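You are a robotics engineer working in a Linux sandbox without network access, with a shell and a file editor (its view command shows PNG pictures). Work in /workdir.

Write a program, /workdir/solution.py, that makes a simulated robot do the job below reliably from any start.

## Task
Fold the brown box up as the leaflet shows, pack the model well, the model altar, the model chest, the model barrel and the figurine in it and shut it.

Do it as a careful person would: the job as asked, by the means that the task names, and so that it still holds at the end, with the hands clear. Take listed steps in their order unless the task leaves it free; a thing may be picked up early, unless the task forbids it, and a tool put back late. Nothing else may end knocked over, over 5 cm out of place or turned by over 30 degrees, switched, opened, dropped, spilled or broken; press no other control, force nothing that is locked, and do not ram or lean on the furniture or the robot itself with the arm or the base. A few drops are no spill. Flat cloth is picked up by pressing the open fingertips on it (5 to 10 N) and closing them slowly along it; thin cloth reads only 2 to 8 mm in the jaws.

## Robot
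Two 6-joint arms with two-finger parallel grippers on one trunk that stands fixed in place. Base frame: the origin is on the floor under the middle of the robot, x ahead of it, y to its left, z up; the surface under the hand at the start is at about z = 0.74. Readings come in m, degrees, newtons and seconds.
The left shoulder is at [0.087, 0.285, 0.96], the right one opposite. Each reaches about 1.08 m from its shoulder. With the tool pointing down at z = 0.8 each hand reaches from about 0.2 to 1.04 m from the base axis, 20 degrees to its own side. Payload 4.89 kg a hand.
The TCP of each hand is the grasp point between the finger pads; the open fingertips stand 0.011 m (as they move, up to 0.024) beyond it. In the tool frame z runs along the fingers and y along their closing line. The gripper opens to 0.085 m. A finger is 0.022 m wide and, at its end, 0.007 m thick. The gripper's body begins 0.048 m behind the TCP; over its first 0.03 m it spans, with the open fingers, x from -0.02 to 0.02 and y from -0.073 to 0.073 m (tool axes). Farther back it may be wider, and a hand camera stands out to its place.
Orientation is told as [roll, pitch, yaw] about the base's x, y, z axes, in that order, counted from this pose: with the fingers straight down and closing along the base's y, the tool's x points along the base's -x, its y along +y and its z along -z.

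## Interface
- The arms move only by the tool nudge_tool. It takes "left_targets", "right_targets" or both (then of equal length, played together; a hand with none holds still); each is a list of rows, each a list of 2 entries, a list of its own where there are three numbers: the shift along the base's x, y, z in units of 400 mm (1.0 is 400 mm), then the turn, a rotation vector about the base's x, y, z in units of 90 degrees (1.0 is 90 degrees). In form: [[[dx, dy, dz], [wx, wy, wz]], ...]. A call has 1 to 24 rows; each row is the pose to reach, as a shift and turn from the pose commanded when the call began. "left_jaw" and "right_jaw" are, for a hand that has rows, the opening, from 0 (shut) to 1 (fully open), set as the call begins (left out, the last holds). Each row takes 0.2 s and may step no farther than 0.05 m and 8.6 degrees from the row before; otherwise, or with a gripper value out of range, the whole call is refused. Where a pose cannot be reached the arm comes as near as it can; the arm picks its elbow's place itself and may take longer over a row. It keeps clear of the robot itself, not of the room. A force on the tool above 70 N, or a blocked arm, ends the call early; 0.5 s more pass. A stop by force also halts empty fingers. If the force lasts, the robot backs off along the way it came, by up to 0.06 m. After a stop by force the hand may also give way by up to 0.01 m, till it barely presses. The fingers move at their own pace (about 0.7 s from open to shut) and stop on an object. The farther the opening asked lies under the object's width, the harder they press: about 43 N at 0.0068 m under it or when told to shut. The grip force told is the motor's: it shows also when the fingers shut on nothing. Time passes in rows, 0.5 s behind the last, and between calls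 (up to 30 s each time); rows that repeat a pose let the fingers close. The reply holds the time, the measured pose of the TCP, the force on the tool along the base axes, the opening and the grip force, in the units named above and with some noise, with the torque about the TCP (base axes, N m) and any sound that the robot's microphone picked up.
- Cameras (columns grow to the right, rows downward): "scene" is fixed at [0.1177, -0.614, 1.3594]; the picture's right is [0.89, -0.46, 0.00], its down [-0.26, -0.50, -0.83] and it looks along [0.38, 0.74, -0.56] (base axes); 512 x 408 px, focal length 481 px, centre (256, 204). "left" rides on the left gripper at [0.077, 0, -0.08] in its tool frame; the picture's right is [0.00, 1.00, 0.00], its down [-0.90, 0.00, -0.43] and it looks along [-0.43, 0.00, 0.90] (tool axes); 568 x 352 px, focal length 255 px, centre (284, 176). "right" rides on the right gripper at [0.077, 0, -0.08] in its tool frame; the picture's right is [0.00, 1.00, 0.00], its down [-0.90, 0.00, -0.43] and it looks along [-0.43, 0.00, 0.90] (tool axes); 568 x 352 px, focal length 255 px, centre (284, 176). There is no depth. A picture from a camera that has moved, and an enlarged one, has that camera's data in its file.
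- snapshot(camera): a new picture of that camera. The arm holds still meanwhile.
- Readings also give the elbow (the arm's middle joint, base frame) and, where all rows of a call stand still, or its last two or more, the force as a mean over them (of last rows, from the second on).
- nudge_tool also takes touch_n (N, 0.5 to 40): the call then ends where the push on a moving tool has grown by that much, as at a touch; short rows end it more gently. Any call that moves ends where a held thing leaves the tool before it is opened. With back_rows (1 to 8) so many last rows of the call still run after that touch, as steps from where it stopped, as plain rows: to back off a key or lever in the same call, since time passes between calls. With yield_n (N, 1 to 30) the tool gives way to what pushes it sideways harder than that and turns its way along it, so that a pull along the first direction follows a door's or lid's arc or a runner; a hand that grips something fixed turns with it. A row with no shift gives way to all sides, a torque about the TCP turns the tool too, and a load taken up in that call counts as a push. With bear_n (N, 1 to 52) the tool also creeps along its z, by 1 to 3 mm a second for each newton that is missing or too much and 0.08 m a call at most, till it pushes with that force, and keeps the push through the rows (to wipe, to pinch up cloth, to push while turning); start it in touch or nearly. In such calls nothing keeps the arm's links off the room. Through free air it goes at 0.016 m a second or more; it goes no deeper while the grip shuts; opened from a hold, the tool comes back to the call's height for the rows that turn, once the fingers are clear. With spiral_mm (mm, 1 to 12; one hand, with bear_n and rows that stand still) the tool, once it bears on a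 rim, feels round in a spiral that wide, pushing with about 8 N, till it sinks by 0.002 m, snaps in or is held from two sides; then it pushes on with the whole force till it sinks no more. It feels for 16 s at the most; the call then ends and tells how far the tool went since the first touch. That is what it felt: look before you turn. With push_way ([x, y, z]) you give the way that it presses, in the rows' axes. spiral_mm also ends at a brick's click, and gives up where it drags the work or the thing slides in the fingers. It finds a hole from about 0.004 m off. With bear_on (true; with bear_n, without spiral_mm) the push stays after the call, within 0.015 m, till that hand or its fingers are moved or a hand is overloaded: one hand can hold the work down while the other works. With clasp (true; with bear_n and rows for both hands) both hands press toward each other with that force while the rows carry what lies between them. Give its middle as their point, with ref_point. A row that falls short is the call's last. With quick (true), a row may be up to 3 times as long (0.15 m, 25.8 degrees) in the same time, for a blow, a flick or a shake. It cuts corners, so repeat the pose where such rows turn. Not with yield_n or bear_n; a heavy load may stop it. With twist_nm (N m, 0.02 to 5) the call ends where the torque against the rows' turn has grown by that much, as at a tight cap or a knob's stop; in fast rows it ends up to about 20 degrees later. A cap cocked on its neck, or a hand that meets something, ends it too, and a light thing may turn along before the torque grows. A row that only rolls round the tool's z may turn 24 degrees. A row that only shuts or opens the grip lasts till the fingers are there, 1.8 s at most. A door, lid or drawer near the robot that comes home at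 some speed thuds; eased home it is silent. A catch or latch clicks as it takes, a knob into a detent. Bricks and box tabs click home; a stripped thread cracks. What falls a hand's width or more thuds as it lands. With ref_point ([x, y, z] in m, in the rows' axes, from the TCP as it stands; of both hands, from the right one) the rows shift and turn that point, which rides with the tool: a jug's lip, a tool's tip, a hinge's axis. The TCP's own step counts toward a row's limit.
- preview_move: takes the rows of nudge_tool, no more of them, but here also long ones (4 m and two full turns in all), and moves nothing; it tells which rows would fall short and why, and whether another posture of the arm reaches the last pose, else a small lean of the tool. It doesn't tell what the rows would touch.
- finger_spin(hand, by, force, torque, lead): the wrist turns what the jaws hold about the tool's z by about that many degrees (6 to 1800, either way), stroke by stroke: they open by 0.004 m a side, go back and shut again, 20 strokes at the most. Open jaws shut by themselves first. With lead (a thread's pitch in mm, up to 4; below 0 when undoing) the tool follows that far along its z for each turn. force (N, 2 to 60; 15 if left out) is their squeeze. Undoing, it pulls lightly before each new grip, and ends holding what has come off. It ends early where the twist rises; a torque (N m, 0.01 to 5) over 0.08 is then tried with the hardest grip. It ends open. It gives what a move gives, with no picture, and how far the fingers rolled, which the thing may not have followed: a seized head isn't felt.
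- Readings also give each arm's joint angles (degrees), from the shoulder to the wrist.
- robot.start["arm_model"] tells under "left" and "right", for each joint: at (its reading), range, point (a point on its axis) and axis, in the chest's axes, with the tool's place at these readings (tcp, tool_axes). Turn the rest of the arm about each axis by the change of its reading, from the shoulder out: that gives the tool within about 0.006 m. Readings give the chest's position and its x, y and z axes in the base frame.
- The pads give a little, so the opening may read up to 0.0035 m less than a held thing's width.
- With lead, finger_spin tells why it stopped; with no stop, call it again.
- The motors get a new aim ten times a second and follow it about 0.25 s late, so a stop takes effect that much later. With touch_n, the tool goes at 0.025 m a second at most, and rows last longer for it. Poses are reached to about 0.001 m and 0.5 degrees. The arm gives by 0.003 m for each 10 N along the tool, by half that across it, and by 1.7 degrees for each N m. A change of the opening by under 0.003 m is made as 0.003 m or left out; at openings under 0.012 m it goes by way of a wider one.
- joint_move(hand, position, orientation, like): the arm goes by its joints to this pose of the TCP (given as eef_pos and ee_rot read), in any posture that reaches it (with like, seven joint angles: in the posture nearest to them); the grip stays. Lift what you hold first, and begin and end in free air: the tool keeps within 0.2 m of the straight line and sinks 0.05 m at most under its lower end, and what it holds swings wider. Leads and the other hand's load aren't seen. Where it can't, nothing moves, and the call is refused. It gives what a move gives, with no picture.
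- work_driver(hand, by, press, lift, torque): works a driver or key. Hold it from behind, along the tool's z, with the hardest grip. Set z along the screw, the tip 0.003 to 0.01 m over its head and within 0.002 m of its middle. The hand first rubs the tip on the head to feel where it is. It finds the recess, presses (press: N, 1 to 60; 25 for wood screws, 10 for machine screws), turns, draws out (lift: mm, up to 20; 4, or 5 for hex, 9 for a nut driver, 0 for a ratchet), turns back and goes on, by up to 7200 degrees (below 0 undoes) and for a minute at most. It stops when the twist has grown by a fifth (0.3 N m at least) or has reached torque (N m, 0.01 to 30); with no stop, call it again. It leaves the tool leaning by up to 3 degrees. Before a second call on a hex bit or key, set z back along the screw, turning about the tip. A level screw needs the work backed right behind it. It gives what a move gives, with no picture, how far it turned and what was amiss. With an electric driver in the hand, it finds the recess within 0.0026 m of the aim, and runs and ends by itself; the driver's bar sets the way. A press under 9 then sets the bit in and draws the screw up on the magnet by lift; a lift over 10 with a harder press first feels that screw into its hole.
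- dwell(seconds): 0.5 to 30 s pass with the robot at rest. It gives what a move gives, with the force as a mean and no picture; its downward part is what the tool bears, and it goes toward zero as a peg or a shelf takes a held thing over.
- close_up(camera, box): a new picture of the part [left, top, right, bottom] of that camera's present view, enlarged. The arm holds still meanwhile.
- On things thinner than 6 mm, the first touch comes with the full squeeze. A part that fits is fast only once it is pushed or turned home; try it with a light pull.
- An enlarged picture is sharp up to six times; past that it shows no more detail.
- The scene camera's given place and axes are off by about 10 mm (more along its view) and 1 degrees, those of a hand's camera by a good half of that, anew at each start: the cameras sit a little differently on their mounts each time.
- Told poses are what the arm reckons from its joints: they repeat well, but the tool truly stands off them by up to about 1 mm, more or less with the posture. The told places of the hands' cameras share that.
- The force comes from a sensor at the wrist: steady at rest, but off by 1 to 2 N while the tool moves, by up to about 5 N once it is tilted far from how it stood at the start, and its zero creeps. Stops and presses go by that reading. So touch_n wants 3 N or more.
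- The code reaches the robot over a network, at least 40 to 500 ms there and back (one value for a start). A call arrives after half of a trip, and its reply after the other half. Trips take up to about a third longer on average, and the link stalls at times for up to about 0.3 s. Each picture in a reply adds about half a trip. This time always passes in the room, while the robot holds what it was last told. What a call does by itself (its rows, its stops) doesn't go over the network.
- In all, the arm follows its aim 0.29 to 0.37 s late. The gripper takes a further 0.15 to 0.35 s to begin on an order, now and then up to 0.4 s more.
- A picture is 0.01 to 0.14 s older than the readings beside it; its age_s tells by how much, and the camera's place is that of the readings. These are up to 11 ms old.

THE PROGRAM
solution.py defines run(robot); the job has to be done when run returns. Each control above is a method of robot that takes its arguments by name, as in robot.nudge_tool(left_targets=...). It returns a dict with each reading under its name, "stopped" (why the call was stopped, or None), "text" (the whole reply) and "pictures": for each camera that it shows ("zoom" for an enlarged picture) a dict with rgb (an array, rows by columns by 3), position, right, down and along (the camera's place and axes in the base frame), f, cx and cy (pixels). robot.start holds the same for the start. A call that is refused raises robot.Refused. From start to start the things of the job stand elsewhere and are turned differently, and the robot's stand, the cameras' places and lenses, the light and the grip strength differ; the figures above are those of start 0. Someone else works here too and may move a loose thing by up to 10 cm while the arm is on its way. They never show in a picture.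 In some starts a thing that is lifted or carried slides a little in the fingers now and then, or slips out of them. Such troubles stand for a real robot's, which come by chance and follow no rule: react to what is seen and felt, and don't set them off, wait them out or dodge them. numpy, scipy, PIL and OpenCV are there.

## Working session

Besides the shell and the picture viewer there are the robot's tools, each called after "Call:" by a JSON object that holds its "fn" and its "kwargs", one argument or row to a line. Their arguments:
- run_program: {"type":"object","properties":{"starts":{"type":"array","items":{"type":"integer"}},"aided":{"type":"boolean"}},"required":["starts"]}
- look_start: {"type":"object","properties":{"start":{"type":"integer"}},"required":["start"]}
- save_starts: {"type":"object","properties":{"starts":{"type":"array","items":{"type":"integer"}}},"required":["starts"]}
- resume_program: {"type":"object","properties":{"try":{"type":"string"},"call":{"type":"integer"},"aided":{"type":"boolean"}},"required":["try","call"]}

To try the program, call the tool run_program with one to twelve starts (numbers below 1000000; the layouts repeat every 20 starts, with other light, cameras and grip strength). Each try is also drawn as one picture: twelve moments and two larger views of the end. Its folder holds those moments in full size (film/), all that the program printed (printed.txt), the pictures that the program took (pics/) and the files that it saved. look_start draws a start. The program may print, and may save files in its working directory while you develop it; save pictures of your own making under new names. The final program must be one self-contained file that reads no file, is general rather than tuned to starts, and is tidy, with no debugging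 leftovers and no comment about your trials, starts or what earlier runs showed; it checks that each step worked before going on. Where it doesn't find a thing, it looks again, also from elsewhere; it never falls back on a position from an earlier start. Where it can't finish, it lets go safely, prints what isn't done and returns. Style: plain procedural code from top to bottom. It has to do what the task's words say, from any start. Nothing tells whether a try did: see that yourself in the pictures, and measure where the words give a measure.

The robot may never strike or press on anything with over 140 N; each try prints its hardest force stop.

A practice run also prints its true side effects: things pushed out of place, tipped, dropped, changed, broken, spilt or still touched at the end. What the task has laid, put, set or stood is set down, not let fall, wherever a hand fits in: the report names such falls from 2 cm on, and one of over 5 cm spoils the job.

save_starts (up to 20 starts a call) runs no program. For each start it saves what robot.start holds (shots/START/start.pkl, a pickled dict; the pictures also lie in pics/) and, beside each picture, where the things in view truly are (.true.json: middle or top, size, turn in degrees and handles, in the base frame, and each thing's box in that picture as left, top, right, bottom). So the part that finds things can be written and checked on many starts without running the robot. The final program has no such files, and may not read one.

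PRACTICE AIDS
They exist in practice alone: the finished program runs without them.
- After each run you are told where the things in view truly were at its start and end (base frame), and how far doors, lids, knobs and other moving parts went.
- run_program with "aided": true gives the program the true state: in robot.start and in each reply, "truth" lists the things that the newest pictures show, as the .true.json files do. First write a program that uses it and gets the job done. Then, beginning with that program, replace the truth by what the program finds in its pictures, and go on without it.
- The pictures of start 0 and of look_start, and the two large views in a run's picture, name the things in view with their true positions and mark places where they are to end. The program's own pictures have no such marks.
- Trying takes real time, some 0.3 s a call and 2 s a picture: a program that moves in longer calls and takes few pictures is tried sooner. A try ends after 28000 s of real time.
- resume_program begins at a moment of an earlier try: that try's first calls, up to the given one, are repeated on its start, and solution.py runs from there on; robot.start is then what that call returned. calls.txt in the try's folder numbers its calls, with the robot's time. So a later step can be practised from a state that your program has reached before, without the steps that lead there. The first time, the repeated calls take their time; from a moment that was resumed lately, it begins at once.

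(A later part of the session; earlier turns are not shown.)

```bash
cd /workdir && cat src/d_fold.py
```

```text
# ---------------------------------------------------------------- placing the box

# Rectangles in the box frame (low X, high X, low Y, high Y) that the box and the fingers need.
BLANK_ZONES = [(-125, 125, -119, 113)]
BODY_ZONES = [(-88, 88, -166, 114), (-114, 114, 114, 222), (-68, 68, 222, 263)]
FRONT_ZONES = [(-45, 45, -190, -160)]
LID_ZONES = [(-143, 143, 166, 194), (-35, 35, 260, 286)]


def plan_pose(start, yaw, room, on_mat, farthest, zones=()):
    """The best pose with this yaw: near the start, in easy reach and with few models in its zones.

    room lists points of the box with the room that they need, on_mat those that the mat must bear.
    """
    places = GRID[::2, ::2].reshape(-1, 2)
    x, y = places.T
    cost = 0.03 * np.linalg.norm(places - start[:2], axis=1) + 0.2 * np.maximum(abs(y) - 70, 0)
    cost += 0.5 * np.maximum(x - farthest, 0) + 0.2 * np.maximum(470 - x, 0)
    for *point, radius in room:
        cost += np.maximum(radius - sample(S['room'], cell_of(places + to_base((*point, 0), (0, 0, yaw))[:2])), 0)
    for point in on_mat:
        cost += 2 * np.maximum(S['near'] - x - to_base((*point, 0), (0, 0, yaw))[0], 0)
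    for name, model in S['models'].items():
        if zones:
            distance = zone_distance([((0, 0, yaw), zone) for zone in zones], model[:2] - places)
            cost += 3 * (distance < MODELS[name][1] / 2 + 9)
    return np.array([*places[cost.argmin()], yaw])


def pair(x, y, *more):
    return [(-x, y, *more), (x, y, *more)]


def plan_work():
    """Poses of the box for the ears and the front, for the wings and the flap, and for packing."""
    yaw = 90.0 * np.sign(S['pose'][2])
    body = [(0, 0, 150), *pair(60, 255, 15), *pair(100, 180, 30), *pair(80, 90, 60)]
    front = plan_pose(S['pose'], yaw, [*body, *pair(20, -174, 50), *pair(80, -90, 60)],
                      [(0, -192), (0, 150)], 580, BODY_ZONES + FRONT_ZONES)
    lid = plan_pose(front, yaw, [*body, *pair(129, 180, 35), *pair(20, 274, 28)],
                    [(0, -80), (0, 292)], 540 if yaw < 0 else 740, BODY_ZONES + LID_ZONES)
    packing = plan_pose(lid, yaw, body, [(0, -80), (0, 130)], 580, BODY_ZONES)
    return front, lid, packing


def poses_between(start, end):
    return [start + np.append((end - start)[:2], wrap(end[2] - start[2])) * share for share in np.linspace(0, 1, 9)]


def zones_on_the_way(start, end, zones):
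    """What the box sweeps over between two poses, and the zones that it needs at the second."""
    return [(pose, zone) for pose in poses_between(start, end) for zone in BODY_ZONES] + [(end, zone) for zone in zones]


def slide(goal, side):
    """Pinch a side wall and slide the box over the mat."""
    hand = hand_at(side)
    stand_off(HANDS[hand == 'left'])
    wall = 76.2 + 30 * cos(S['angles'][f'{SIDE_NAME[side]} side'])
    to_robot = (0, np.sign(S['pose'][2]), 0)

    def grip():
        return tool((side * wall, -15, 29), camera=to_robot)

    go(hand, [shifted(grip(), UP * CRUISE)], 24)
    approach(hand, grip(), 24)
    set_jaw(hand, 0)
    if not 1 < gap(hand) < 5:
        raise Mishap('the side wall is not between the fingers')
    path = []
    for S['pose'] in poses_between(S['pose'], goal):
        path.append(shifted(grip(), UP * 0.7))
    go(hand, path, step=10, swing=5)
    set_jaw(hand, 22)
    rise(hand, CRUISE)


def bring(goal, side=None):
    """Have the box at this pose."""
    for _ in range(TRIES):
        if np.linalg.norm((S['pose'] - goal)[:2]) < 7 and abs(wrap(S['pose'][2] - goal[2])) < 3:
            return
        try:
            slide(goal, side or nearer_side())
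        except Mishap as mishap:
            recover(mishap)
        inspect()
    raise Unfinished('the box could not be slid into place')


# ---------------------------------------------------------------- folding

def hold(side, x, y, lean=20, back=0):
    """Press the box down with the hand on this side, leaning away, and look at it with the other."""
    hand, other = hand_at(side), hand_at(-side)
    along = (-side * sin(lean), -sin(back) / cos(back), -cos(lean))
    facing = (0, np.sign(back), 0) if back else (side, 0, 0)
    axes = tool((0, 0, 0), along, facing)[1]
    height = CARD + 11 * abs(axes[2, 0]) + 7 * abs(axes[2, 1])
    go(other, [lookout(other)])
    go(hand, [tool((x, y, HOVER), along, facing), tool((x, y, 55), along, facing)], 0)
    if feel_way(hand, tool((x, y, height + 3), along, facing)) > 2:
        raise Mishap('something is in the way of the holding hand')
    S['holding'] = hand
    go(hand, [S['aim'][hand]] * 6, bear_n=25, bear_on=True, push_way=[0, 0, -1])
    before = S['pose']
    if not locate([take_picture(other)]) or np.linalg.norm((S['pose'] - before)[:2]) > 10:
        raise Mishap('the box is not where it was')


def release():
    hand, S['holding'] = S['holding'], None
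    if hand:
        withdraw(hand, 25)
        sync(hand)
        withdraw(hand, 100)


def beside(hinge, outward, facing):
    """Poses of the shut fingers outside a panel, by their distance from its hinge and their height."""
    hinge, outward = np.array([*hinge, 0.0]), np.array([*outward, 0.0])
    half = 11 if abs(outward @ facing) > 0.5 else 7
    return lambda distance, height: tool(hinge + outward * (distance + half) + UP * height, camera=facing)


def pry_up(hand, at, outward, length):
    """Raise a flat panel by friction: press its edge towards its hinge and follow its arc."""
    depth = 2.0 if (turn(UP, S['pose'][2]) @ (*outward, 0))[0] < -0.7 else 3.2
    for squeeze in (4.5, 6.0, 7.0):
        approach(hand, at(length + 5, 4), 0)
        radius = length - squeeze
        go(hand, [at(length + 5, 1 - depth)] * 2 + [at(radius, -depth)] * 2, step=1.2)
        lifted = False
        for angles in ((3, 7, 12, 18, 24, 30, 36), (42, 48, 54, 60)):
            go(hand, [at(radius * cos(a), radius * sin(a) - 1.5) for a in angles])
            lifted |= force(hand)[:2] @ outward > 2.5
        go(hand, [at(length / 2 + 12, radius * sin(60)), at(length + 5, length / 2 + 3)], step=15)
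        if lifted:
            return
    raise Mishap('the edge slips off the fingertips')


def bend_panel(hand, name, hinge, outward, length, bend, facing):
    """Bend a flat panel up and beyond, hold it there and let it spring back."""
    at = beside(hinge, outward, facing)
    if S['angles'].get(name, 0) < 18:
        pry_up(hand, at, outward, length)
        go(hand, [at(length + 5, 2.5)], step=15)
    else:
        approach(hand, at(length + 5, 2.5), 0)
    radius, slack = length - 11, length * sin(26) - 2.5

    def over(angle):
        return at(radius * cos(angle) + CARD / 2 * sin(angle), radius * sin(angle) + CARD / 2 * (1 - cos(angle)))

    go(hand, [at(length * cos(26) - 1, 2.5)] * 2
       + [at(length * cos(a) - 1, min(length * sin(a) - slack, radius)) for a in range(34, 91, 8)]
       + [over(a) for a in np.linspace(98, bend, 8)], step=8)
    wait(CREASE_TIME)
    go(hand, [over(a) for a in np.linspace(bend, 90, 4)] + [at(length / 2 + 3, radius + 3), at(length / 2 + 3, HOVER)])


def recover(mishap):
    """Let go of whatever is held and draw both hands back."""
    print('Trying again:', mishap)
    carrier, S['carrying'] = S['carrying'], None
    for hand in HANDS:
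        if hand == S['holding']:
            continue
        try:
            place, axes = S['aim'][hand]
            if hand == carrier and gap(hand) > 5:
                feel_way(hand, (np.array([*place[:2], TABLE + 28]), axes))
            if 1 < gap(hand) < 45:
                set_jaw(hand, gap(hand) + 10)
            if place[2] < TABLE + CRUISE:
                withdraw(hand, 60, step=15)
                sync(hand)
                rise(hand, CRUISE)
        except Mishap as trouble:
            print('While drawing back:', trouble)
    release()


def attempt(action, *arguments):
    """Do an action and draw back. Returns whether it went as planned."""
    try:
        action(*arguments)
        release()
        return True
    except Mishap as mishap:
        recover(mishap)
        return False


def fold_panel(name, side, holding, hinge, outward, length, bend, least):
    """Fold a panel with the hand on this side till it stays at the least angle or more."""
    def action():
        hold(-side, *holding)
        bend_panel(hand_at(side), name, hinge, outward, length, bend, np.array([side, 0, 0]))

    for _ in range(TRIES):
        done = attempt(action)
        inspect({name: CREASE_SET * bend if done else S['angles'].get(name, 0)})
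        if S['angles'][name] >= least:
            return
        if done and S['angles'][name] > least - 15:
            bend += 5
        if S['angles'][name] < 4:
            del S['angles'][name]
    raise Unfinished(f'the {name} does not stay up')


def fold_sides(later):
    for side in (-1, 1):
        def finger_zone(y):
            return [(S['pose'], (*sorted((side * 125, side * 153)), y - 13, y + 13))]

        places = np.array([model[:2] for model in S['models'].values()])
        y = max((0, -15, 15, -30, 30, -42, 42), key=lambda y: min(zone_distance(finger_zone(y), places).min(), 30))
        clear_zones(finger_zone(y), later)
        fold_panel(f'{SIDE_NAME[side]} side', side, (-side * 25, 0.7 * y), (side * 76.2, y), (side, 0), 48.5, 147, 78)


def swing_ear(side, end):
    """Pinch an ear and swing it round its crease, far in and back to square."""
    hand, name = hand_at(side), f'{SIDE_NAME[side]} {"back" if end > 0 else "front"} ear'
    hold(-side, -side * 25, 0)
    slope = 86
    upward, inward = np.array([side * cos(slope), 0, sin(slope)]), np.array([-side * sin(slope), 0, cos(slope)])
    hinge = np.array([side * 76.2, end * 57.8, CARD / 2])

    def grip(angle):
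        way = np.array([0, end, 0]) * cos(angle) + inward * sin(angle)
        return tool(hinge + upward * 28 + way * (40 if end > 0 else 43), -upward, -way)

    start = S['angles'].get(name, 0)
    approach(hand, grip(start), 30)
    set_jaw(hand, 0)
    for angles in ([start], np.linspace(start, 148, 21)):
        go(hand, [grip(angle) for angle in angles])
        if not 1 < gap(hand) < 5:
            raise Mishap(f'the {name} is not between the fingers')
    wait(CREASE_TIME)
    go(hand, [grip(angle) for angle in np.linspace(148, 88, 9)])
    set_jaw(hand, 17)
    S['angles'][name] = 87
    withdraw(hand, 80)


def fold_ears():
    for side in (1, -1):
        for end in (-1, 1):
            name = f'{SIDE_NAME[side]} {"back" if end > 0 else "front"} ear'
            for _ in range(TRIES):
                if attempt(swing_ear, side, end):
                    break
                inspect({name: S['angles'].get(name, 0)})
            else:
                raise Unfinished(f'the {name} could not be folded in')
    inspect({f'{name} side': 84 for name in SIDE_NAME.values()})


def on_inner_wall(front, top, inner, distance, off=0.8):
    """Y and Z of a point so far along the inner wall and off its middle, for these angles of the creases."""
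    whole = front + top + inner
    return (-60.6 - 48.9 * cos(front) - 5.3 * cos(front + top) - distance * cos(whole) - off * sin(whole),
            CARD / 2 + 48.9 * sin(front) + 5.3 * sin(front + top) + distance * sin(whole) - off * cos(whole))


def hold_for_front(side):
    if not S['holding']:
        hold(-side, -side * 22, 15, 10, 20)
    return hand_at(side)


def raise_front(side):
    """Pry the inner wall up, get under it and push the front wall upright by it."""
    hand = hold_for_front(side)
    at = beside((side * 10, 0), (0, -1), np.array([side, 0, 0]))

    def push(y, z):
        return at(-y, z)

    if S['angles'].get('inner wall', 0) + S['angles'].get('wall top', 0) < 18:
        pry_up(hand, lambda distance, height: at(112 + distance, height), (0, -1), 49.5)
        go(hand, [push(-168, 2.5)], step=15)
    else:
        approach(hand, push(-168, 2.5), 0)
    rising = ((0, 2, 21), (0, 2, 21), (0, 4, 28), (2, 7, 33), (10, 9, 35), (20, 10, 35), (30, 10, 35), (40, 10, 35),
              (50, 10, 35))
    go(hand, [push(*np.add(on_inner_wall(*angles, 46.2), (1, -17))) for angles in rising]
       + [push(*on_inner_wall(front, 10, 38, 29)) for front in (60, 70, 80, 86)], step=8)
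    go(hand, [push(-75, 78), push(-135, 70), push(-135, HOVER + 20)], step=20)


def crease_wall_top(side):
    """Pinch the inner wall and bend it over the lowered front wall, to crease the strip between them."""
    hand = hold_for_front(side)

    def grip(angles):
        whole = sum(angles)
        return tool((side * 40, *on_inner_wall(*angles, 27, 0)), (-side * 0.25, cos(whole), -sin(whole)), (side, 0, 0))

    start = [S['angles'][name] for name in FRONT_CREASES]
    approach(hand, grip(start), 36, 70)
    set_jaw(hand, 0)
    for end, seconds in (((20, 30, 88), CREASE_TIME), ((58, 14, 62), 4), ((38, 10, 58), 0.5)):
        if not 1 < gap(hand) < 5:
            raise Mishap('the inner wall is not between the fingers')
        go(hand, [grip(angles) for angles in np.linspace(start, end, 7)], step=5, swing=5)
        wait(seconds)
        start = end
    set_jaw(hand, 30)
    withdraw(hand, 70)


def roll_inner_wall(side):
    """Straddle both walls with the open fingers, stand them up and pinch them together."""
    hand = hold_for_front(side)

    def straddle(y, z, tilt, opening=32):
        return tool((side * 43, y + opening / 2 * cos(tilt), z + opening / 2 * sin(tilt)),
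                    (0, sin(tilt), -cos(tilt)), (side, 0, 0), opening)

    go(hand, [straddle(-145, HOVER + 10, 35), straddle(-145, 40, 35)], 32, step=20)
    for place in ((-124, 38, 35), (-100, 44, 35), (-86, 44, 35), (-71, 38, 35), (-62, 32, 35), (-62, 27, 20), (-62, 22, 8)):
        go(hand, [straddle(*place)], step=5, swing=3)
    for y, z, opening in ((-61.5, 18, 20), (-62, 16, 13), (-62.5, 8, 13), (-63, 8, 9)):
        go(hand, [straddle(y, z, 0, opening)] * 3, opening, step=20)
    release()
    press_ridge(-side)
    set_jaw(hand, 70)
    rise(hand, HOVER)


def press_ridge(side):
    """Press on the ridge of the rolled wall till its tabs click into the slots."""
    hand = hand_at(side)

    def over(height):
        return tool((side * 45, -57, height), (-side * sin(20), 0, -cos(20)), (side, 0, 0))

    approach(hand, over(61), 0, 80)
    S['holding'] = hand
    for push in (15, 25, 35, 45):
        go(hand, [S['aim'][hand]] * 8, bear_n=push, bear_on=True, push_way=[0, 0, -1])
        if S['clicks'] > 1 and push > 15:
            break
    wait(CREASE_TIME)
    release()


def fold_front():
    side = nearer_side()
    S['clicks'] = 0

    for _ in range(3 * TRIES):
        front, top, inner = (S['angles'].get(name, 0) for name in FRONT_CREASES)
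        if S['clicks'] and front > 82:
            S['angles'] = dict.fromkeys(S['angles'], 90)
            return
        if front + top + inner < 50:
            done, expected = attempt(raise_front, side), (40, 7, 20)
        elif top + inner < 55:
            done, expected = attempt(crease_wall_top, side), (38, 8, 58)
        else:
            done, expected = attempt(roll_inner_wall, side), (90, 87, 92)
        inspect(dict(zip(FRONT_CREASES, expected if done else (front, top, inner))))
    raise Unfinished('the front wall is not locked')


def fold_wings_and_flap():
    for side in (1, -1):
        fold_panel(f'{SIDE_NAME[side]} lid wing', side, (-side * 25, 165), (side * 72.2, 180), (side, 0), 41, 152, 86)
    side = nearer_side()
    fold_panel('lid flap', side, (-side * 22, 140, 10, -20), (side * 20, 221.6), (0, 1), 40.4, 100, 52)


def on_lid(wall, lid, along, off):
    """Y and Z of a point so far along the lid and so far off its inner face."""
    return np.array([60.6 + 48.4 * cos(wall) + along * cos(wall + lid) - off * sin(wall + lid),
                     CARD / 2 + 48.4 * sin(wall) + along * sin(wall + lid) + off * cos(wall + lid)])


def swing_back_wall(side):
    """Pinch a wing and swing the lid up by it, which creases the back wall."""
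    hand = hand_at(side)
    hold(-side, -side * 25, -12)

    def grip(angle):
        tilt = angle - 32
        return tool((side * 72.2, *on_lid(angle, 0, 58, 20)), (0, sin(tilt), -cos(tilt)), (0, -cos(tilt), -sin(tilt)))

    start = S['angles'].get('back wall', 0)
    approach(hand, grip(start), 25, 90)
    set_jaw(hand, 0)
    if not 1 < gap(hand) < 5:
        raise Mishap('the wing is not between the fingers')
    go(hand, [grip(angle) for angle in np.linspace(start, 88, 14)])
    wait(CREASE_TIME)
    go(hand, [grip(angle) for angle in (85, 78, 70, 62, 54)])
    set_jaw(hand, 25)
    withdraw(hand, 70)
    rise(hand, CRUISE)


def raise_back_wall():
    for _ in range(TRIES):
        done = attempt(swing_back_wall, nearer_side())
        inspect({'back wall': 42 if done else S['angles'].get('back wall', 0)})
        if S['angles']['back wall'] > 33:
            return
    raise Unfinished('the back wall does not stay up')


# ---------------------------------------------------------------- shutting

def tuck_lid():
    """The left hand folds the lid over and backs the back wall; the right one guides the flap in."""
    opening, facing = 80, (-1, 0, 0)

    def guide(y, z):
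        return tool((0, y, z), (0, sin(45), -cos(45)), facing)

    def at_rim(distance):
        return guide(-62.8 - distance, 49.5 + distance)

    def push(point, tilt, outer):
        middle = np.add(point, np.array([cos(tilt), -sin(tilt)]) * (opening / 2 + 7 * outer))
        return tool((0, *middle), (0, -sin(tilt), -cos(tilt)), facing, opening)

    def span(lid):
        """One fingertip on the lid at this angle, the other behind the back wall."""
        tilts = np.arange(0, 45, 0.05)
        y, z = 62.3 - opening * cos(tilts), 40 + opening * sin(tilts)
        best = abs((y - 60.6) * cos(lid) + (z - 49.6) * sin(lid) - CARD / 2).argmin()
        return push((y[best], z[best]), tilts[best], False)

    def check(limit):
        if np.linalg.norm(force('left')) > limit:
            raise Mishap('the lid jams')

    behind = push((245, 195), 32, True)
    move({'right': [at_rim(60)], 'left': [behind]}, {'right': 0, 'left': opening})
    for hand in HANDS:
        sync(hand)
    if feel_way('right', at_rim(0)) > 3:
        raise Mishap('something is in the way at the front rim')
    go('left', [push((186, 100), 32, True)]
       + [push(on_lid(wall, 2, 92, -CARD / 2), 32, True) for wall in (45, 53, 61, 69, 77, 85)], step=25)
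    check(5)
    for stage in (((4, 90), (10, 88), (16, 85), (24, 82), (32, 80)), ((40, 78), (48, 76), (56, 75))):
        go('left', [push(on_lid(89.5, lid, along, -CARD / 2), 32, 90 - lid > 32) for lid, along in stage], step=8)
        check(7)
    go('left', [span(62)] * 2, step=4)
    go('right', [at_rim(20), guide(-92, 78), guide(-82, 78)], step=8)
    go('left', [span(65)] * 2, step=4)
    go('right', [guide(y, z) for y, z in ((-77, 73), (-69, 68), (-63, 65), (-58, 63), (-53, 63), (-49, 63))], step=3)
    move({'left': [span(lid) for lid in (68, 71, 74)],
          'right': [guide(y, z) for y, z in ((-50, 61), (-51.5, 59), (-53, 58))]}, step=2, swing=1.5)
    go('right', [guide(-80, 70)], step=6)
    for lid in (78, 83, 87, 90, 92):
        go('left', [span(lid)], step=3, swing=2)
        if np.linalg.norm(force('left')) > 14:
            break
    wait(CREASE_TIME)
    go('left', [span(80)], swing=2)
    go('left', [shifted(span(80), turn(UP, S['pose'][2]) @ (0, 4, 60))], step=10)
    for hand in HANDS:
        rise(hand, CRUISE)


def shut_lid():
    for _ in range(TRIES):
        bring(plan_pose(S['pose'], 0.0, [(0, 0, 135), (0, -100, 50)], pair(115, 0), 560), -1)
        done = attempt(tuck_lid)
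        wait(CREASE_TIME)
        inspect({'back wall': 88, 'lid': 94, 'lid flap': 86} if done else {'back wall': 48, 'lid': 30, 'lid flap': 62})
        if S['angles']['back wall'] > 82 and S['angles']['back wall'] + S['angles']['lid'] > 175:
            return
    raise Unfinished('the lid does not stay shut')


# ---------------------------------------------------------------- the job

def prepare(goal, zones):
    """Clear the way and slide the box to the pose for the next steps."""
    survey()
    clear_zones(zones_on_the_way(S['pose'], goal, zones))
    bring(goal)


def run(robot):
    S.clear()
    S.update(robot=robot, reply=robot.start, angles={}, models={}, placed=set(), holding=None, carrying=None, clicks=0)
    S['aim'] = {hand: measured(hand) for hand in HANDS}
    S['gains'] = {hand: np.ones(3) for hand in HANDS}
    to_do = ['fold the box', 'pack the models', 'shut the box']
    try:
        find_blank()
        survey()
        front, lid, packing = plan_work()
        sweep = (zones_on_the_way(S['pose'], front, FRONT_ZONES) + zones_on_the_way(front, lid, LID_ZONES)
                 + zones_on_the_way(lid, packing, []))
        kept_free = sweep + [(S['pose'], (-153, 153, -119, 113))]
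        clear_zones(sweep, kept_free)
        inspect()
        fold_sides(kept_free)
        prepare(front, FRONT_ZONES)
        fold_ears()
        fold_front()
        prepare(lid, LID_ZONES)
        fold_wings_and_flap()
        bring(packing)
        raise_back_wall()
        to_do.pop(0)
        pack_models()
        to_do.pop(0)
        inspect()
        shut_lid()
        print('The box is folded, packed and shut.')
    except (Unfinished, Mishap, robot.Refused) as trouble:
        recover(trouble)
        print(f'Stopped, as {trouble}. Not done: {", ".join(to_do)}.')
```

```bash
cd /workdir && cat src/b_vision.py
```

```text
# ---------------------------------------------------------------- pictures

def take_picture(hand):
    picture = S['robot'].snapshot(camera=hand)['pictures'][hand]
    left, _, right = np.linalg.svd(np.column_stack([picture['right'], picture['down'], picture['along']]))
    return {'hand': hand, 'rgb': np.float32(picture['rgb'] * S['gains'][hand]), 'axes': left @ right,
            'place': np.array(picture['position']) * 1000, 'f': picture['f'],
            'middle': np.array([picture['cx'], picture['cy']]) - 0.5}


def camera(picture, mounts=None):
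    """Place and axes of the camera, corrected for the way it sits on its mount."""
    mount = (mounts or S['mounts'])[picture['hand']]
    return picture['place'] + picture['axes'] @ mount[:3], picture['axes'] @ turn(mount[3:6])


def project(picture, points, mounts=None):
    place, axes = camera(picture, mounts)
    rays = (points - place) @ axes
    return rays[..., :2] / np.maximum(rays[..., 2:], 1) * picture['f'] + picture['middle']


def overhead(picture, image, height=0.0, grid=GRID):
    """The image laid out on a level grid at this height over the table."""
    pixels = project(picture, np.dstack([grid, np.full(grid.shape[:2], TABLE + height)]))
    return cv2.remap(np.float32(image), np.float32(np.clip(pixels, -9, 9999)), None, cv2.INTER_LINEAR)


def sample(image, pixels):
    return map_coordinates(np.float32(image), [pixels[..., 1], pixels[..., 0]], order=1)


def cell_of(places):
    """Column and row in the map."""
    return ((places[..., :2] - CORNER) / CELL)[..., ::-1]


def disc(radius, cell=CELL):
    size = 2 * int(round(radius / cell)) + 1
    return cv2.getStructuringElement(cv2.MORPH_ELLIPSE, (size, size))


def coloured(rgb, what):
    """The pixels that have the colour of the mat, of the card or of one of the models."""
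    r, g, b = np.moveaxis(cv2.GaussianBlur(rgb, (0, 0), 0.6), -1, 0)
    if what == 'mat':
        return (g - r > 0.15 * g + 2) & (b < 1.08 * g + 3)
    if what == 'card':
        return (r - g > 0.05 * r) & (g - b > 0.1 * g) & (g > 0.7 * r) & (b > 0.42 * r) & (r > 45)
    if what == 'shaded card':
        return (r > 1.08 * g) & (g > 1.15 * b) & (g > 0.62 * r) & (r > 18)
    if what == 'figurine':
        return (b > 1.3 * g + 5) & (r > g)
    if what == 'model well':
        return (b > 1.15 * r + 12) & (b > 1.08 * g + 6) & (g > r)
    if what == 'model chest':
        return (r > 1.6 * g + 5) & (g < 1.35 * b) & (r > 1.4 * b)
    if what == 'model barrel':
        return (0.62 * r < g) & (g < 0.78 * r) & (0.62 * g < b) & (b < 0.9 * g) & (r > 45)
    return (np.ptp([r, g, b], axis=0) < 0.16 * g) & (g > 110)


def silhouette(shape, to_pixels, pose=None, angles=None, above=-np.inf):
    """Mask of the box's panels, or of those alone that reach above some height."""
    mask = np.zeros(shape[:2], np.uint8)
    for corners in folded(OUTLINES, pose, angles):
        if corners[:, 2].max() > TABLE + above:
            cv2.fillPoly(mask, [np.int32(np.round(16 * np.clip(to_pixels(corners), -9999, 9999)))], 1, shift=4)
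    return mask


def behind_walls(picture):
    """The pixels that show a raised panel of the box."""
    walls = silhouette(picture['rgb'].shape, lambda points: project(picture, points), above=12)
    return cv2.dilate(walls, disc(3, 1)) > 0


def shadow(picture, pose=None, angles=None):
    """The part of the map that the box hides from this camera."""
    eye = camera(picture)[0]
    return silhouette(GRID.shape, lambda points: cell_of(
        eye + (points - eye) * (eye[2] - TABLE) / np.maximum(eye[2] - points[:, 2:], 20)), pose, angles)


# ---------------------------------------------------------------- finding the box

def scan_angle(pictures, scores, name):
    """Set a panel to the angle at which the box covers the most card and the least mat."""
    expected = S['angles'][name]

    def merit(angle):
        angles = {**S['angles'], name: angle}
        cover = sum(score[shadow(picture, angles=angles) > 0].sum() for picture, score in zip(pictures, scores))
        return cover - 2 * abs(angle - expected)

    S['angles'][name] = max([expected, *range(0, 121, 2)], key=merit)


def search_pose(pictures, scores, span):
    """Move the box to where its silhouette fits clearly better, trying turns of up to span."""
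    spectra = [np.fft.rfft2(score) for score in scores]
    size = np.array(GRID.shape[:2])
    found = []
    for twist in np.arange(-span, span + 1, 2.0):
        pose = S['pose'] + (0, 0, twist)
        masks = [shadow(picture, pose) for picture in pictures]
        match = np.fft.irfft2(sum(spectrum * np.conj(np.fft.rfft2(2.0 * mask - cv2.dilate(mask, disc(10))))
                                  for spectrum, mask in zip(spectra, masks)))
        shift = (np.array(np.unravel_index(match.argmax(), match.shape)) + size // 2) % size - size // 2
        found.append((match.max(), pose + (*(shift * CELL), 0)))
        if twist == 0:
            found.append((1.03 * match[0, 0], pose))
    x, y, yaw = max(found, key=lambda entry: entry[0])[1]
    S['pose'] = np.array([x, y, wrap(yaw)])


def find_edges(picture, window):
    """Look for the step from card to mat across each edge of the box's silhouette.

    Returns which marks and faces were found, their pixels and the edges' outward normals.
    """
    mask = silhouette(picture['rgb'].shape, lambda points: project(picture, points))
    lower, upper, ahead = np.moveaxis(project(picture, np.concatenate(folded(MARKS))), 1, 0)
    normal = unit((ahead - lower)[:, ::-1] * (1, -1) + 1e-9)
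    middle = (lower + upper) / 2
    outward = sample(mask, middle - 3 * normal) - sample(mask, middle + 3 * normal)
    normal *= np.sign(outward)[:, None]
    face = (((upper - lower) * normal).sum(1) > 0).astype(int)
    edge = np.where(face[:, None], upper, lower)
    offsets = np.arange(-window - 3, window + 3.1, 0.5)
    redness = cv2.GaussianBlur(picture['rgb'][..., 0] - picture['rgb'][..., 1], (0, 0), 0.7)
    profile = sample(redness, edge[:, None] + normal[:, None] * offsets[:, None])
    first = (np.minimum(profile[:, :-12] - 5, -profile[:, 12:] - 12) + profile[:, 5:-7] - profile[:, 7:-5]).argmax(1)
    steps = np.take_along_axis(profile, first[:, None] + np.arange(13), 1)
    inside, outside = steps[:, :1], steps[:, -1:]
    offset = offsets[first] + (np.clip((steps - outside) / np.maximum(inside - outside, 1), 0, 1).sum(1) - 0.5) / 2
    keep = np.flatnonzero((abs(outward) > 0.9) & (inside[:, 0] > 5) & (outside[:, 0] < -13))
    return keep, face[keep], (edge + normal * offset[:, None])[keep], normal[keep]


def fit_edges(pictures, windows, names=(), calibrate=False):
    """Fit the box's pose, the named creases and, if asked, the cameras' mounts to the edges in the pictures.

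    Returns for each picture how many marks agree with the fit.
    """
    start = np.concatenate([S['pose'], [S['angles'][name] for name in names]]
                           + [S['mounts'][hand] for hand in HANDS if calibrate])
    trust = np.concatenate([(0.02, 0.02, 0.02), np.full(len(names), 0.3)]
                           + [(0.1, 0.1, 0.1, 0.5, 0.5, 0.5, 3) for _ in HANDS if calibrate])

    def unpack(values):
        mounts = dict(zip(HANDS, values[-14:].reshape(2, 7))) if calibrate else S['mounts']
        return values[:3], {**S['angles'], **dict(zip(names, values[3:]))}, mounts

    def misfits(values):
        pose, angles, mounts = unpack(values)
        marks = np.concatenate(folded(MARKS, pose, angles))
        return [((project(picture, marks[keep, face], mounts) - pixels) * normal).sum(1) + mounts[picture['hand']][6]
                for picture, (keep, face, pixels, normal) in zip(pictures, edges)]

    values, leeway = start, np.where(trust == 0.3, 12, np.inf)
    for window in windows:
        edges = [find_edges(picture, window) for picture in pictures]
        values = least_squares(lambda v: np.concatenate(misfits(v) + [(v - start) * trust]), values,
                               bounds=(start - leeway, start + leeway), loss='cauchy', f_scale=window / 6, max_nfev=25).x
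        S['pose'], S['angles'], S['mounts'] = unpack(values)
    return [int((abs(misfit) < 1).sum()) for misfit in misfits(values)]


def locate(pictures, expected=None, span=30, windows=(5, 3, 3), least=100):
    """Find the box in the pictures, with the true angles of the panels named in expected."""
    expected = expected or {}
    S['angles'].update(expected)
    before = S['pose'], dict(S['angles'])
    scores = [overhead(picture, 1.3 * coloured(picture['rgb'], 'card') - 0.7 * coloured(picture['rgb'], 'mat') - 0.3)
              for picture in pictures]
    for name in expected:
        scan_angle(pictures, scores, name)
    search_pose(pictures, scores, span)
    for name in expected:
        scan_angle(pictures, scores, name)
    if np.mean(fit_edges(pictures, windows, list(expected))) >= least:
        return True
    S['pose'], S['angles'] = before
    return False


def survey_pictures(offset=0):
    """Pictures of the whole mat from both hands."""
    pictures = []
    for x in (390, 545, 700):
        move({hand: [upright((x, (170 + offset) * SIDE_OF[hand]), 305)] for hand in HANDS},
             dict.fromkeys(HANDS, FULL_OPENING))
        pictures += [take_picture(hand) for hand in HANDS]
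    return pictures


def inspect(expected=None):
    """Look at the box with both hands, and from farther off if that doesn't show it."""
    move({hand: [lookout(hand)] for hand in HANDS}, dict.fromkeys(HANDS, 0))
    if not locate([take_picture(hand) for hand in HANDS], expected):
        if not locate(survey_pictures(), expected, span=180):
            raise Unfinished('the box is not to be seen')


def find_blank():
    """Find the flat blank, calibrate the hands' cameras on its outline and map the free mat."""
    for attempt in range(TRIES):
        S['pose'] = np.array([550.0, 0.0, 0.0])
        S['mounts'] = {hand: np.array([0, 0, 0, 0, 0, 0, 0.45]) for hand in HANDS}
        overview = survey_pictures(30 * attempt)
        if not locate(overview, span=180, windows=(12,), least=10):
            continue
        x, y = np.clip(to_base((0, 50, 0))[:2], (420, -100), (620, 100))
        close = []
        for hand, other in (HANDS, HANDS[::-1]):
            side = SIDE_OF[hand]
            stand_off(other)
            for pose in (upright((x, y), 210, 90 * side), upright((x, y + 20 * side), 150), lookout(hand)):
                go(hand, [pose])
                close.append(take_picture(hand))
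        agreeing = fit_edges(overview + close, (14, 8, 4, 3), calibrate=True)
        if min(agreeing[len(overview):]) >= 40 and min(agreeing[:2]) >= 40:
            balance_colours(close)
            map_mat(overview + close)
            return
    raise Unfinished('the blank is not to be seen')


def balance_colours(pictures):
    """Take out each camera's colour cast, going by the colour of the card."""
    for hand in HANDS:
        pixels = np.concatenate([overhead(picture, picture['rgb'])[shadow(picture) > 0]
                                 for picture in pictures if picture['hand'] == hand])
        pixels = pixels[(pixels[:, 0] > 100) & (pixels[:, 0] < 250)]
        S['gains'][hand] = np.median(CARD_COLOUR * pixels[:, 1:2] / np.maximum(pixels, 1), 0)


def map_mat(pictures):
    """Note the mat's near and left edge, the tall things on it and how much room each place has."""
    mat = np.any([overhead(picture, coloured(picture['rgb'], 'mat')) > 0.5 for picture in pictures], 0)
    mat = cv2.morphologyEx(np.uint8(mat), cv2.MORPH_OPEN, disc(4))
    rows, columns = np.flatnonzero(mat.sum(1) * CELL > 150), np.flatnonzero(mat.sum(0) * CELL > 150)
    S['near'], left = GRID[rows[0], 0, 0], GRID[0, columns[-1], 1]
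    x, y = np.moveaxis(GRID, -1, 0)
    covered = np.uint8((mat == 0) & (shadow(pictures[0]) == 0) & (x > S['near'] + 10) & (y < left - 10))
    tall = cv2.dilate(cv2.morphologyEx(covered, cv2.MORPH_OPEN, disc(22)), disc(6)) & covered
    S['room'] = cv2.distanceTransform(np.uint8((tall == 0) & (y < left)), cv2.DIST_L2, 5) * CELL
    rim = GRID[tall > cv2.erode(tall, disc(2))][::2]
    S['tall'] = np.column_stack([rim, np.full(len(rim), TABLE + 76)])


# ---------------------------------------------------------------- finding the models

def spot_models(pictures):
    """Find each model by its colour on the mat or in the box. Returns those that were not seen."""
    mat, views = np.zeros(GRID.shape[:2], bool), 0.0
    tints = dict.fromkeys(MODELS, 0.0)
    for picture in pictures:
        clear = (np.indices(picture['rgb'].shape[:2])[0] < picture['middle'][1] + 40) & ~behind_walls(picture)
        mat |= overhead(picture, coloured(picture['rgb'], 'mat'), 12) > 0.5
        views = views + overhead(picture, clear, 15)
        for name in MODELS:
            tints[name] = tints[name] + overhead(picture, coloured(picture['rgb'], name) & clear, 15)
    possible = ~mat & (S['room'] > 4) & (GRID[..., 0] > S['near'])
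    missing = []
    for name in ('model chest', 'figurine', 'model well', 'model barrel', 'model altar'):
        share = np.float32(possible * tints[name] / np.maximum(views, 1))
        share = cv2.GaussianBlur(share, (0, 0), 8 / CELL) - cv2.GaussianBlur(share, (0, 0), 20 / CELL)
        away = np.linalg.norm(GRID - (S['models'][name][:2] if name in S['models'] else to_base((0, 50, 0))[:2]), axis=2)
        best = np.unravel_index((share / (1 + (away / 330) ** 6)).argmax(), share.shape)
        if name in S['placed']:
            best = np.unravel_index(away.argmin(), away.shape)
        elif share[best] < 0.04:
            missing.append(name)
            continue
        if name not in S['models'] or away[best] > 8:
            S['models'][name] = np.array([*GRID[best], np.nan, *MODELS[name][:2]])
        possible &= np.linalg.norm(GRID - GRID[best], axis=2) > MODELS[name][1] / 2 + 7
    return missing


def survey():
    """Bring the places of the box and the models up to date, looking again for any that is missing."""
    for attempt in range(TRIES):
        pictures = survey_pictures((0, 90, -50, 160)[attempt])
        locate(pictures)
        missing = spot_models(pictures)
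        if not missing:
            return
    raise Unfinished(f'not to be seen: {", ".join(missing)}')


def measure_model(picture, name, height):
    """Place, heading, width and length of a model near its known place, or None if it isn't there."""
    cell = 0.5
    grid = S['models'][name][:2] + cell * (np.stack(np.indices((201, 201)), -1) - 100)
    rgb, walls = picture['rgb'], behind_walls(picture)
    tint = overhead(picture, coloured(rgb, name) & ~walls, height, grid) > 0.5
    tint = cv2.morphologyEx(np.uint8(tint), cv2.MORPH_CLOSE, disc(2.5 if name == 'model chest' else 0.5, cell))
    tint = cv2.morphologyEx(tint, cv2.MORPH_OPEN, disc(2, cell))
    ground = overhead(picture, coloured(rgb, 'mat') | coloured(rgb, 'shaded card') | walls, height, grid) > 0.5
    rim = cv2.dilate(tint, disc(11 if name in ('figurine', 'model well') else 3, cell))
    solid = cv2.morphologyEx(tint | rim & ~ground, cv2.MORPH_CLOSE, disc(2, cell))
    contours = cv2.findContours(solid, cv2.RETR_EXTERNAL, cv2.CHAIN_APPROX_NONE)[0]
    solid = cv2.morphologyEx(cv2.drawContours(solid, contours, -1, 1, -1), cv2.MORPH_OPEN, disc(4, cell))
    count, labels = cv2.connectedComponents(solid)
    found = []
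    for label in range(1, count):
        (x, y), sizes, angle = cv2.minAreaRect(np.float32(grid[labels == label]))
        area = tint[labels == label].sum() * cell ** 2
        if area > 25 and 14 < min(sizes) and max(sizes) < MODELS[name][1] + 18:
            standing = (np.sort(sizes) < np.add(MODELS[name][:2], 6)).all()
            found.append((area, np.array([x, y, angle + 90 * (sizes[1] > sizes[0]),
                                          *(MODELS[name][:2] if standing else sorted(sizes))])))
    return max(found, key=lambda entry: entry[0])[1] if found else None


def look_down_on(hand, name):
    """Measure a model from straight above. Returns False if it isn't where it was."""
    for _ in range(3):
        place = S['models'][name][:2]
        go(hand, [upright(place + (77, 0), CRUISE - 20, opening=FULL_OPENING)], FULL_OPENING)
        model = measure_model(take_picture(hand), name, MODELS[name][2])
        if model is None:
            return False
        S['models'][name] = model
        if np.linalg.norm(model[:2] - place) < 12:
            return True
    return False
```

```bash
cd /workdir && cat src/c_models.py src/dbg.py; cat dev/sm.py; cat dev/ed.py
```

```text
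# ---------------------------------------------------------------- handling the models

def box_edges():
    return np.concatenate(folded(MARKS))[:, 1]


def obstacles(but):
    """Points on the box, on the other models and on the tall things around."""
    points = [box_edges(), S['tall']]
    angles = np.arange(0, 360, 10)
    for name, (x, y, heading, width, length) in S['models'].items():
        if name != but:
            ring = np.column_stack([cos(angles), sin(angles)])
            if np.isnan(heading) or length < 1.2 * width:
                ring = ring * length / 2
            else:
                ring = ring / abs(ring).max(1)[:, None] * (length / 2, width / 2) @ turn(UP, heading)[:2, :2].T
            points.append(np.column_stack([ring + (x, y), np.full(len(ring), TABLE + CARD + MODELS[name][2])]))
    return np.concatenate(points)


def clearance(points, place, height, heading, opening, load=0.0):
    """The least gap between the points and the upright gripper, with a load so long in its fingers."""
    x, y, z = ((points - (*place, TABLE + height)) @ turn(UP, heading)).T
    half_x = np.maximum(np.interp(z, (38, 40, 95, 100), (11, 19.5, 19.5, 37.5)), load / 2)
    half_y = opening / 2 + np.interp(z, (0, 37, 45, 51, 70, 90), (7.5, 15, 28, 32, 46, 62))
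    fingers = np.max([abs(x) - half_x, abs(y) - half_y, -z], 0)
    hand_camera = np.max([abs(x + 60) - 42, abs(y) - 28, 80 - z], 0)
    return min(fingers.min(), hand_camera.min())


def hand_for(name):
    return 'left' if S['models'][name][1] > S['pose'][1] else 'right'


def grip_height(name):
    return 4.0 if name == 'figurine' else 8.0


def best_grip(name, points, wanted=0):
    """Clearance from the points, heading and opening of the best grip across a model's narrow side."""
    x, y, along, width, length = S['models'][name]
    headings = np.arange(-90, 91, 10.0) if length < 1.2 * width else wrap(along + np.array([0, 180]))
    grips = [(clearance(points, (x, y), grip_height(name), heading, width + spare), heading, width + spare)
             for heading in headings if abs(heading) <= 110 for spare in (22, 16, 10)]
    return max(grips, key=lambda grip: 100 * min(grip[0], 7) + 15 * grip[2] - 0.1 * abs(grip[1] - wanted))


def pick_up(hand, name, wanted):
    """Grip a model with a heading near the wanted one. Returns that heading."""
    x, y, _, width, _ = S['models'][name]
    _, heading, opening = best_grip(name, obstacles(name), wanted)
    go(hand, [upright((x, y), CRUISE - 20, heading, width)], opening)
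    if feel_way(hand, upright((x, y), 60, heading, width)):
        raise Mishap(f'something is in the way over the {name}')
    check = measure_model(take_picture(hand), name, MODELS[name][2] / 2)
    if check is None or np.linalg.norm(check[:2] - (x, y)) > 10:
        raise Mishap(f'the {name} is no longer under the fingers')
    sync(hand)
    if feel_way(hand, upright((x, y), grip_height(name), heading, width)) > 3:
        raise Mishap(f'the fingers met something at the {name}')
    set_jaw(hand, 0)
    if gap(hand) < 5:
        raise Mishap(f'the fingers shut on nothing at the {name}')
    S['carrying'] = hand
    return heading


def carry(hand, name, places, first, last):
    """Carry the held model along the places, as low as is safe, turning from one heading to the other."""
    width, length = S['models'][name][3:]
    way = np.concatenate([[0], np.cumsum(np.linalg.norm(np.diff(places, axis=0), axis=1) + 0.01)])
    marks = np.linspace(0, way[-1], 16)
    track = np.column_stack([np.interp(marks, way, np.array(places)[:, axis]) for axis in (0, 1)])
    headings = np.linspace(first, last, len(track))
    points = obstacles(name)
    height = next((height for height in range(10, 200, 4) if all(
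        clearance(points, place, height, heading, width, length) > 12 for place, heading in zip(track, headings))), 200)
    poses = [upright(place, height + grip_height(name), heading, width) for place, heading in zip(track, headings)]
    if feel_way(hand, poses[0]):
        raise Mishap(f'the {name} caught on something')
    go(hand, poses + poses[-1:], step=25)
    if gap(hand) < 5:
        raise Mishap(f'the {name} has left the fingers')


def set_down(hand, name, place, heading, floor):
    """Lower the held model till it stands, and let it go."""
    width = S['models'][name][3]
    standing = floor + grip_height(name)
    sync(hand)
    if feel_way(hand, upright(place, standing + 14, heading, width)):
        raise Mishap(f'the {name} met something on its way down')
    feel_way(hand, upright(place, standing - 1, heading, width), step=1.5)
    set_jaw(hand, max(gap(hand) + 10, width + 7))
    S['carrying'] = None
    S['models'][name][:3] = (*place, heading)
    go(hand, [upright(place, 60, heading, width)], step=15)
    rise(hand, CRUISE)


def zone_distance(zones, places):
    """How far places on the table are from the nearest zone: a box pose and a rectangle in its frame."""
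    distances = []
    for pose, (low_x, high_x, low_y, high_y) in zones:
        local = to_box(places, pose)
        distances.append(np.linalg.norm(local - np.clip(local, (low_x, low_y), (high_x, high_y)), axis=-1))
    return np.min(distances, 0)


def parking_place(hand, name, zones):
    """The nearest place for a model that is off the zones and leaves room for the fingers."""
    places = GRID[::3, ::3].reshape(-1, 2)
    lack = np.maximum(MODELS[name][1] / 2 + 22 - zone_distance(zones, places), 0) * 4
    lack += np.maximum(45 - S['room'][::3, ::3].ravel(), 0) * 2 + np.maximum(S['near'] + 35 - places[:, 0], 0) * 4
    lack += np.maximum(places[:, 0] - 780, 0) + np.maximum(-places[:, 1] * SIDE_OF[hand], 0)
    for other, model in S['models'].items():
        if other != name:
            lack += np.maximum(62 - np.linalg.norm(places - model[:2], axis=1), 0) * 2
    return places[(10 * lack + np.linalg.norm(places - S['models'][name][:2], axis=1)).argmin()]


def clear_zones(needed, later=()):
    """Set the models that stand in the needed zones aside, out of the later ones too."""
    for _ in range(3 * TRIES):
        names = [name for name, model in S['models'].items()
                 if zone_distance(needed, model[:2]) < MODELS[name][1] / 2 + 5]
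        if not names:
            return
        name, hand = names[0], hand_for(names[0])
        try:
            stand_off(HANDS[hand == 'left'])
            if not look_down_on(hand, name):
                raise Mishap(f'the {name} is not where it was')
            place = parking_place(hand, name, [*needed, *later])
            heading = pick_up(hand, name, 0)
            carry(hand, name, [S['models'][name][:2], place], heading, heading)
            set_down(hand, name, place, heading, 0)
            if not look_down_on(hand, name):
                raise Mishap(f'the {name} is not where it was put')
        except Mishap as mishap:
            recover(mishap)
            survey()
    raise Unfinished('the models could not be set aside')


def is_packed(name):
    """Whether a model lies in the box, clear of where the lid's wings and flap come down."""
    x, y, heading, width, length = S['models'][name]
    across, along = to_box((x, y))
    twist = heading - S['pose'][2]
    half_x = np.hypot(length * cos(twist), width * sin(twist)) / 2
    half_y = np.hypot(length * sin(twist), width * cos(twist)) / 2
    return abs(across) + half_x < 67 and -46 < along - half_y and along + half_y < 58


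def packing_place(name, heading):
    """The model's own place in the box, or the nearest one at which it and the fingers have room."""
    width, length = S['models'][name][3:]
    points = obstacles(name)
    points = points[(abs(to_box(points)) < 150).all(1)]
    spots = [(x, y) for x in np.arange(-44, 45, 2) for y in np.arange(-40 + length / 2, 45.1 - length / 2, 1.5)]
    spot = max(spots, key=lambda spot: 20 * min(clearance(
        points, to_base((*spot, 0))[:2], CARD + grip_height(name), heading, width + 7, length), 2.5)
        - np.linalg.norm(np.subtract(spot, MODELS[name][3])))
    return to_base((*spot, 0))[:2]


def pack_model(name):
    hand = hand_for(name)
    heading = wrist_heading(hand, S['pose'][2] + 90)
    first = pick_up(hand, name, heading)
    start, end = S['models'][name][:2], packing_place(name, heading)
    x, y = to_box(start)
    round_the_lid = [to_base((np.sign(x) * max(abs(x), 140), 0, 0))[:2]] if y > 60 else []
    carry(hand, name, [start, *round_the_lid, end], first, heading)
    set_down(hand, name, end, heading, CARD)


def make_room(name):
    """Slide the box away from a model that lies too close to it."""
    before = S['pose']
    x, y = to_box(S['models'][name][:2])
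    goal = to_base((-45 * np.sign(x), 0, 0) if abs(x) > 76 else (0, -45 * np.sign(y), 0))
    bring(np.array([*goal[:2], before[2]]), 1 if x > 0 else -1)
    for inside in S['placed']:
        S['models'][inside][:2] += (S['pose'] - before)[:2]
    survey()


def pack_models():
    """Set each model down in the box and see that it is there."""
    survey()
    checked = set()
    for _ in range(len(MODELS) * 2 * TRIES):
        name = next(name for name in MODELS if name not in checked)
        hand = hand_for(name)
        try:
            stand_off(HANDS[hand == 'left'])
            if not look_down_on(hand, name):
                raise Mishap(f'the {name} is not where it was')
            outside = (abs(to_box(S['models'][name][:2])) > (76, 61)).any()
            if is_packed(name) and (name in S['placed'] or best_grip(name, obstacles(name))[0] < 0):
                S['placed'].add(name)
                checked.add(name)
            elif outside and best_grip(name, box_edges())[0] < 1:
                make_room(name)
            else:
                pack_model(name)
                S['placed'].add(name)
        except Mishap as mishap:
            S['placed'].discard(name)
            checked.clear()
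            recover(mishap)
            survey()
        if len(checked) == len(MODELS):
            return
    raise Unfinished('the models could not all be packed')




# ======================= DEV ONLY
import sys as _sys, time as _time, pickle as _pickle, traceback as _tb
np.set_printoptions(precision=1, suppress=True, linewidth=220)
_L = []
_T = {'seen': {}, 'truth': {}, 'n': 0, 'pic': 0}
def _log(*a): _L.append(' '.join(str(x) for x in a))
def _ab(n): return ''.join(w[0] for w in n.split())
class _Robot:
    def __init__(s, r): s.r = r; s.start = r.start; s.Refused = r.Refused
    def __getattr__(s, k):
        def f(**a):
            x = getattr(s.r, k)(**a); _T['n'] += 1
            if 'truth' in x: _T['truth'] = {t['name'].replace('brown box ', ''): t for t in x['truth']}
            if k in ('nudge_tool', 'dwell'):
                fr = _sys._getframe(1); names = []
                while fr and len(names) < 2:
                    if fr.f_code.co_name not in ('move', 'go', 'wait', 'withdraw', '<lambda>', 'action', 'attempt', 'w'): names.append(fr.f_code.co_name)
                    fr = fr.f_back
                line = f"  {_T['n']} t{x['time']:.0f} {'<'.join(names)}"
                for h in HANDS:
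                    if (h + '_targets' in a or k == 'dwell') and 'pose' in S:
                        Q = Rotation.from_euler('xyz', x[h + '_ee_rot'], degrees=True).as_matrix() @ TOOL_DOWN
                        p = np.array(x[h + '_eef_pos']) * 1000 + Q[:, 2] * finger_reach(x[h + '_opening'] * 1000)
                        line += ' %s(%.1f %.1f %.1f)' % (h[0], *to_box(p), p[2] - TABLE) + ' F(%.0f %.0f %.0f)' % tuple(np.array(x[h + '_force']) @ turn(UP, S['pose'][2])) + ' o%.1f' % (x[h + '_opening'] * 1000)
                for n, t in sorted(_T['truth'].items()):
                    if 'now' in t and abs(t['now'] - _T['seen'].get(n, 0)) > 2.5: _T['seen'][n] = t['now']; line += ' %s:%.0f' % (_ab(n), t['now'])
                ex = [l[:150] for l in x['text'].split('\n') if l and not l.startswith(('time', 'left_', 'right_', 'chest', 'left joints', 'right joints')) and 'stops so far' not in l]
                ex = ['TOUCH' if 'as much as was asked' in e else e for e in ex]
                _log(line + (' >>' + '|'.join(ex) if ex else ''))
            return x
        return f
def _state():
    s = 'pose %s' % S['pose'] + ' ' + ' '.join('%s:%.0f' % (_ab(n), a) + ('/%.0f' % _T['truth'][n]['now'] if n in _T['truth'] else '') for n, a in S['angles'].items())
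    b = _T['truth'].get('brown box')
    return s + (' true %s %s' % (np.array(b['centre'][:2]) * 1000, b['yaw']) if b else '')
def _wrap(name, after):
    g = globals()[name]
    def w(*a, **k):
        r = g(*a, **k); after(a, r); return r
    globals()[name] = w
def _models():
    o = ''
    for n, m in S['models'].items():
        o += ' %s%s' % (n.split()[-1], m[:2]) + ('e%s' % (m[:2] - np.array(_T['truth'][n]['centre'][:2]) * 1000) if n in _T['truth'] else '')
    return o
_ST = {}
import copy as _copy
def _keep(): _ST[_T['n']] = _copy.deepcopy({k: v for k, v in S.items() if k not in ('robot', 'reply', 'room', 'tall')})
_wrap('inspect', lambda a, r: _keep())
_wrap('survey', lambda a, r: _keep())
_wrap('locate', lambda a, r: _log('LOCATE', _T['n'], 'pic', _T['pic'] - len(a[0]), len(a[0]), r, _T.get('agree'), _state()))
_wrap('fit_edges', lambda a, r: _T.update(agree=r))
_wrap('find_blank', lambda a, r: _log('CALIB', _T['agree'], _state(), {h: m.round(2).tolist() for h, m in S['mounts'].items()}, 'near', S['near']))
_wrap('spot_models', lambda a, r: _log('MODELS', r, _models()))
_wrap('measure_model', lambda a, r: _log('MEASURE', _T['n'], 'pic', _T['pic'] - 1, a[1], r, [(np.array(t['centre']) * 1000, t['yaw'], t['tilt']) for n, t in _T['truth'].items() if n == a[1]]))
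_wrap('take_picture', lambda a, r: _T.update(pic=_T['pic'] + 1))
_wrap('plan_work', lambda a, r: _log('PLAN', r))
_wrap('parking_place', lambda a, r: _log('PARK', a[1], r))
_CASES = []
def _case(name):
    g = globals()[name]
    def w(*a):
        _CASES.append((name, _T['n'], _T['pic'], a[1:], _copy.deepcopy({k: S[k] for k in ('pose', 'angles', 'models', 'mounts', 'gains', 'near')}), {n: t for n, t in _T['truth'].items() if n in MODELS}))
        return g(*a)
    globals()[name] = w
_case('measure_model'); _case('spot_models')
_rec = recover
def recover(m): _log('MISHAP', _T['n'], m); _rec(m)
_run = run
def run(robot):
    t = _time.time()
    try:
        if '_RESUME' in globals():
            import zlib, base64
            S.clear(); S.update(_pickle.loads(zlib.decompress(base64.b64decode(_RESUME)))); S['room'] = S['room'].astype('f4')
            _T['n'] = _CALL; S.update(robot=_Robot(robot), reply=robot.start)
            try: exec(_CODE, globals())
            except (Unfinished, Mishap) as e: _log('STOPPED', e); print('STOPPED', e)
        else: _run(_Robot(robot))
    except Exception: _log(_tb.format_exc()); print(_tb.format_exc()[-600:])
    _log('END', _state(), _models(), 'real %.0f' % (_time.time() - t))
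    open('log.txt', 'w').write('\n'.join(_L) + '\n')
    _pickle.dump((_ST, np.uint8(np.clip(S['room'], 0, 255)), S['tall']), open('state.pkl', 'wb'))
    _pickle.dump(_CASES, open('cases.pkl', 'wb'))
#!/usr/bin/env python3
# sm.py RUN : short summary of each start's log
import sys,glob,re
for d in sorted(glob.glob('/workdir/runs/'+sys.argv[1]+'_*')):
    L=open(d+'/log.txt').read().split('\n'); print('==',d.split('/')[-1],open(d+'/printed.txt').read().strip().split('\n')[-1][:200])
    for i,l in enumerate(L):
        if l.startswith(('MISHAP','PLAN','PARK','STOPPED')):
            p=[x for x in L[:i] if x.startswith('  ')]
            print(l[:130].replace('; the commanded pose is now the measured one',''), '<<'+p[-1].split('>>')[0][:90] if l.startswith('MISHAP') and p else '')
        if l.startswith('END'): print(l.split('  ')[0][:230], l[l.rfind('real'):])
        if l.startswith('Traceback'): print('\n'.join(L[i:][-8:]))
import glob
def rep(old,new,count=1):
    hits=[f for f in glob.glob('/workdir/src/*.py') if old in open(f).read()]
    assert len(hits)==1,(hits,old[:70])
    s=open(hits[0]).read(); assert s.count(old)==count,(s.count(old),old[:70])
    open(hits[0],'w').write(s.replace(old,new))
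def fn(name,new):
    import re
    for f in glob.glob('/workdir/src/[a-d]_*.py'):
        s=open(f).read(); m=re.search(r'^def %s\(.*?(?=\n\n\n\S|\n*\Z)'%name,s,re.S|re.M)
        if m:
            if new: s=s[:m.start()]+new.strip('\n')+s[m.end():]
            else: s=s[:m.start()]+s[m.end():].lstrip('\n')
            open(f,'w').write(s); return
    raise KeyError(name)
```

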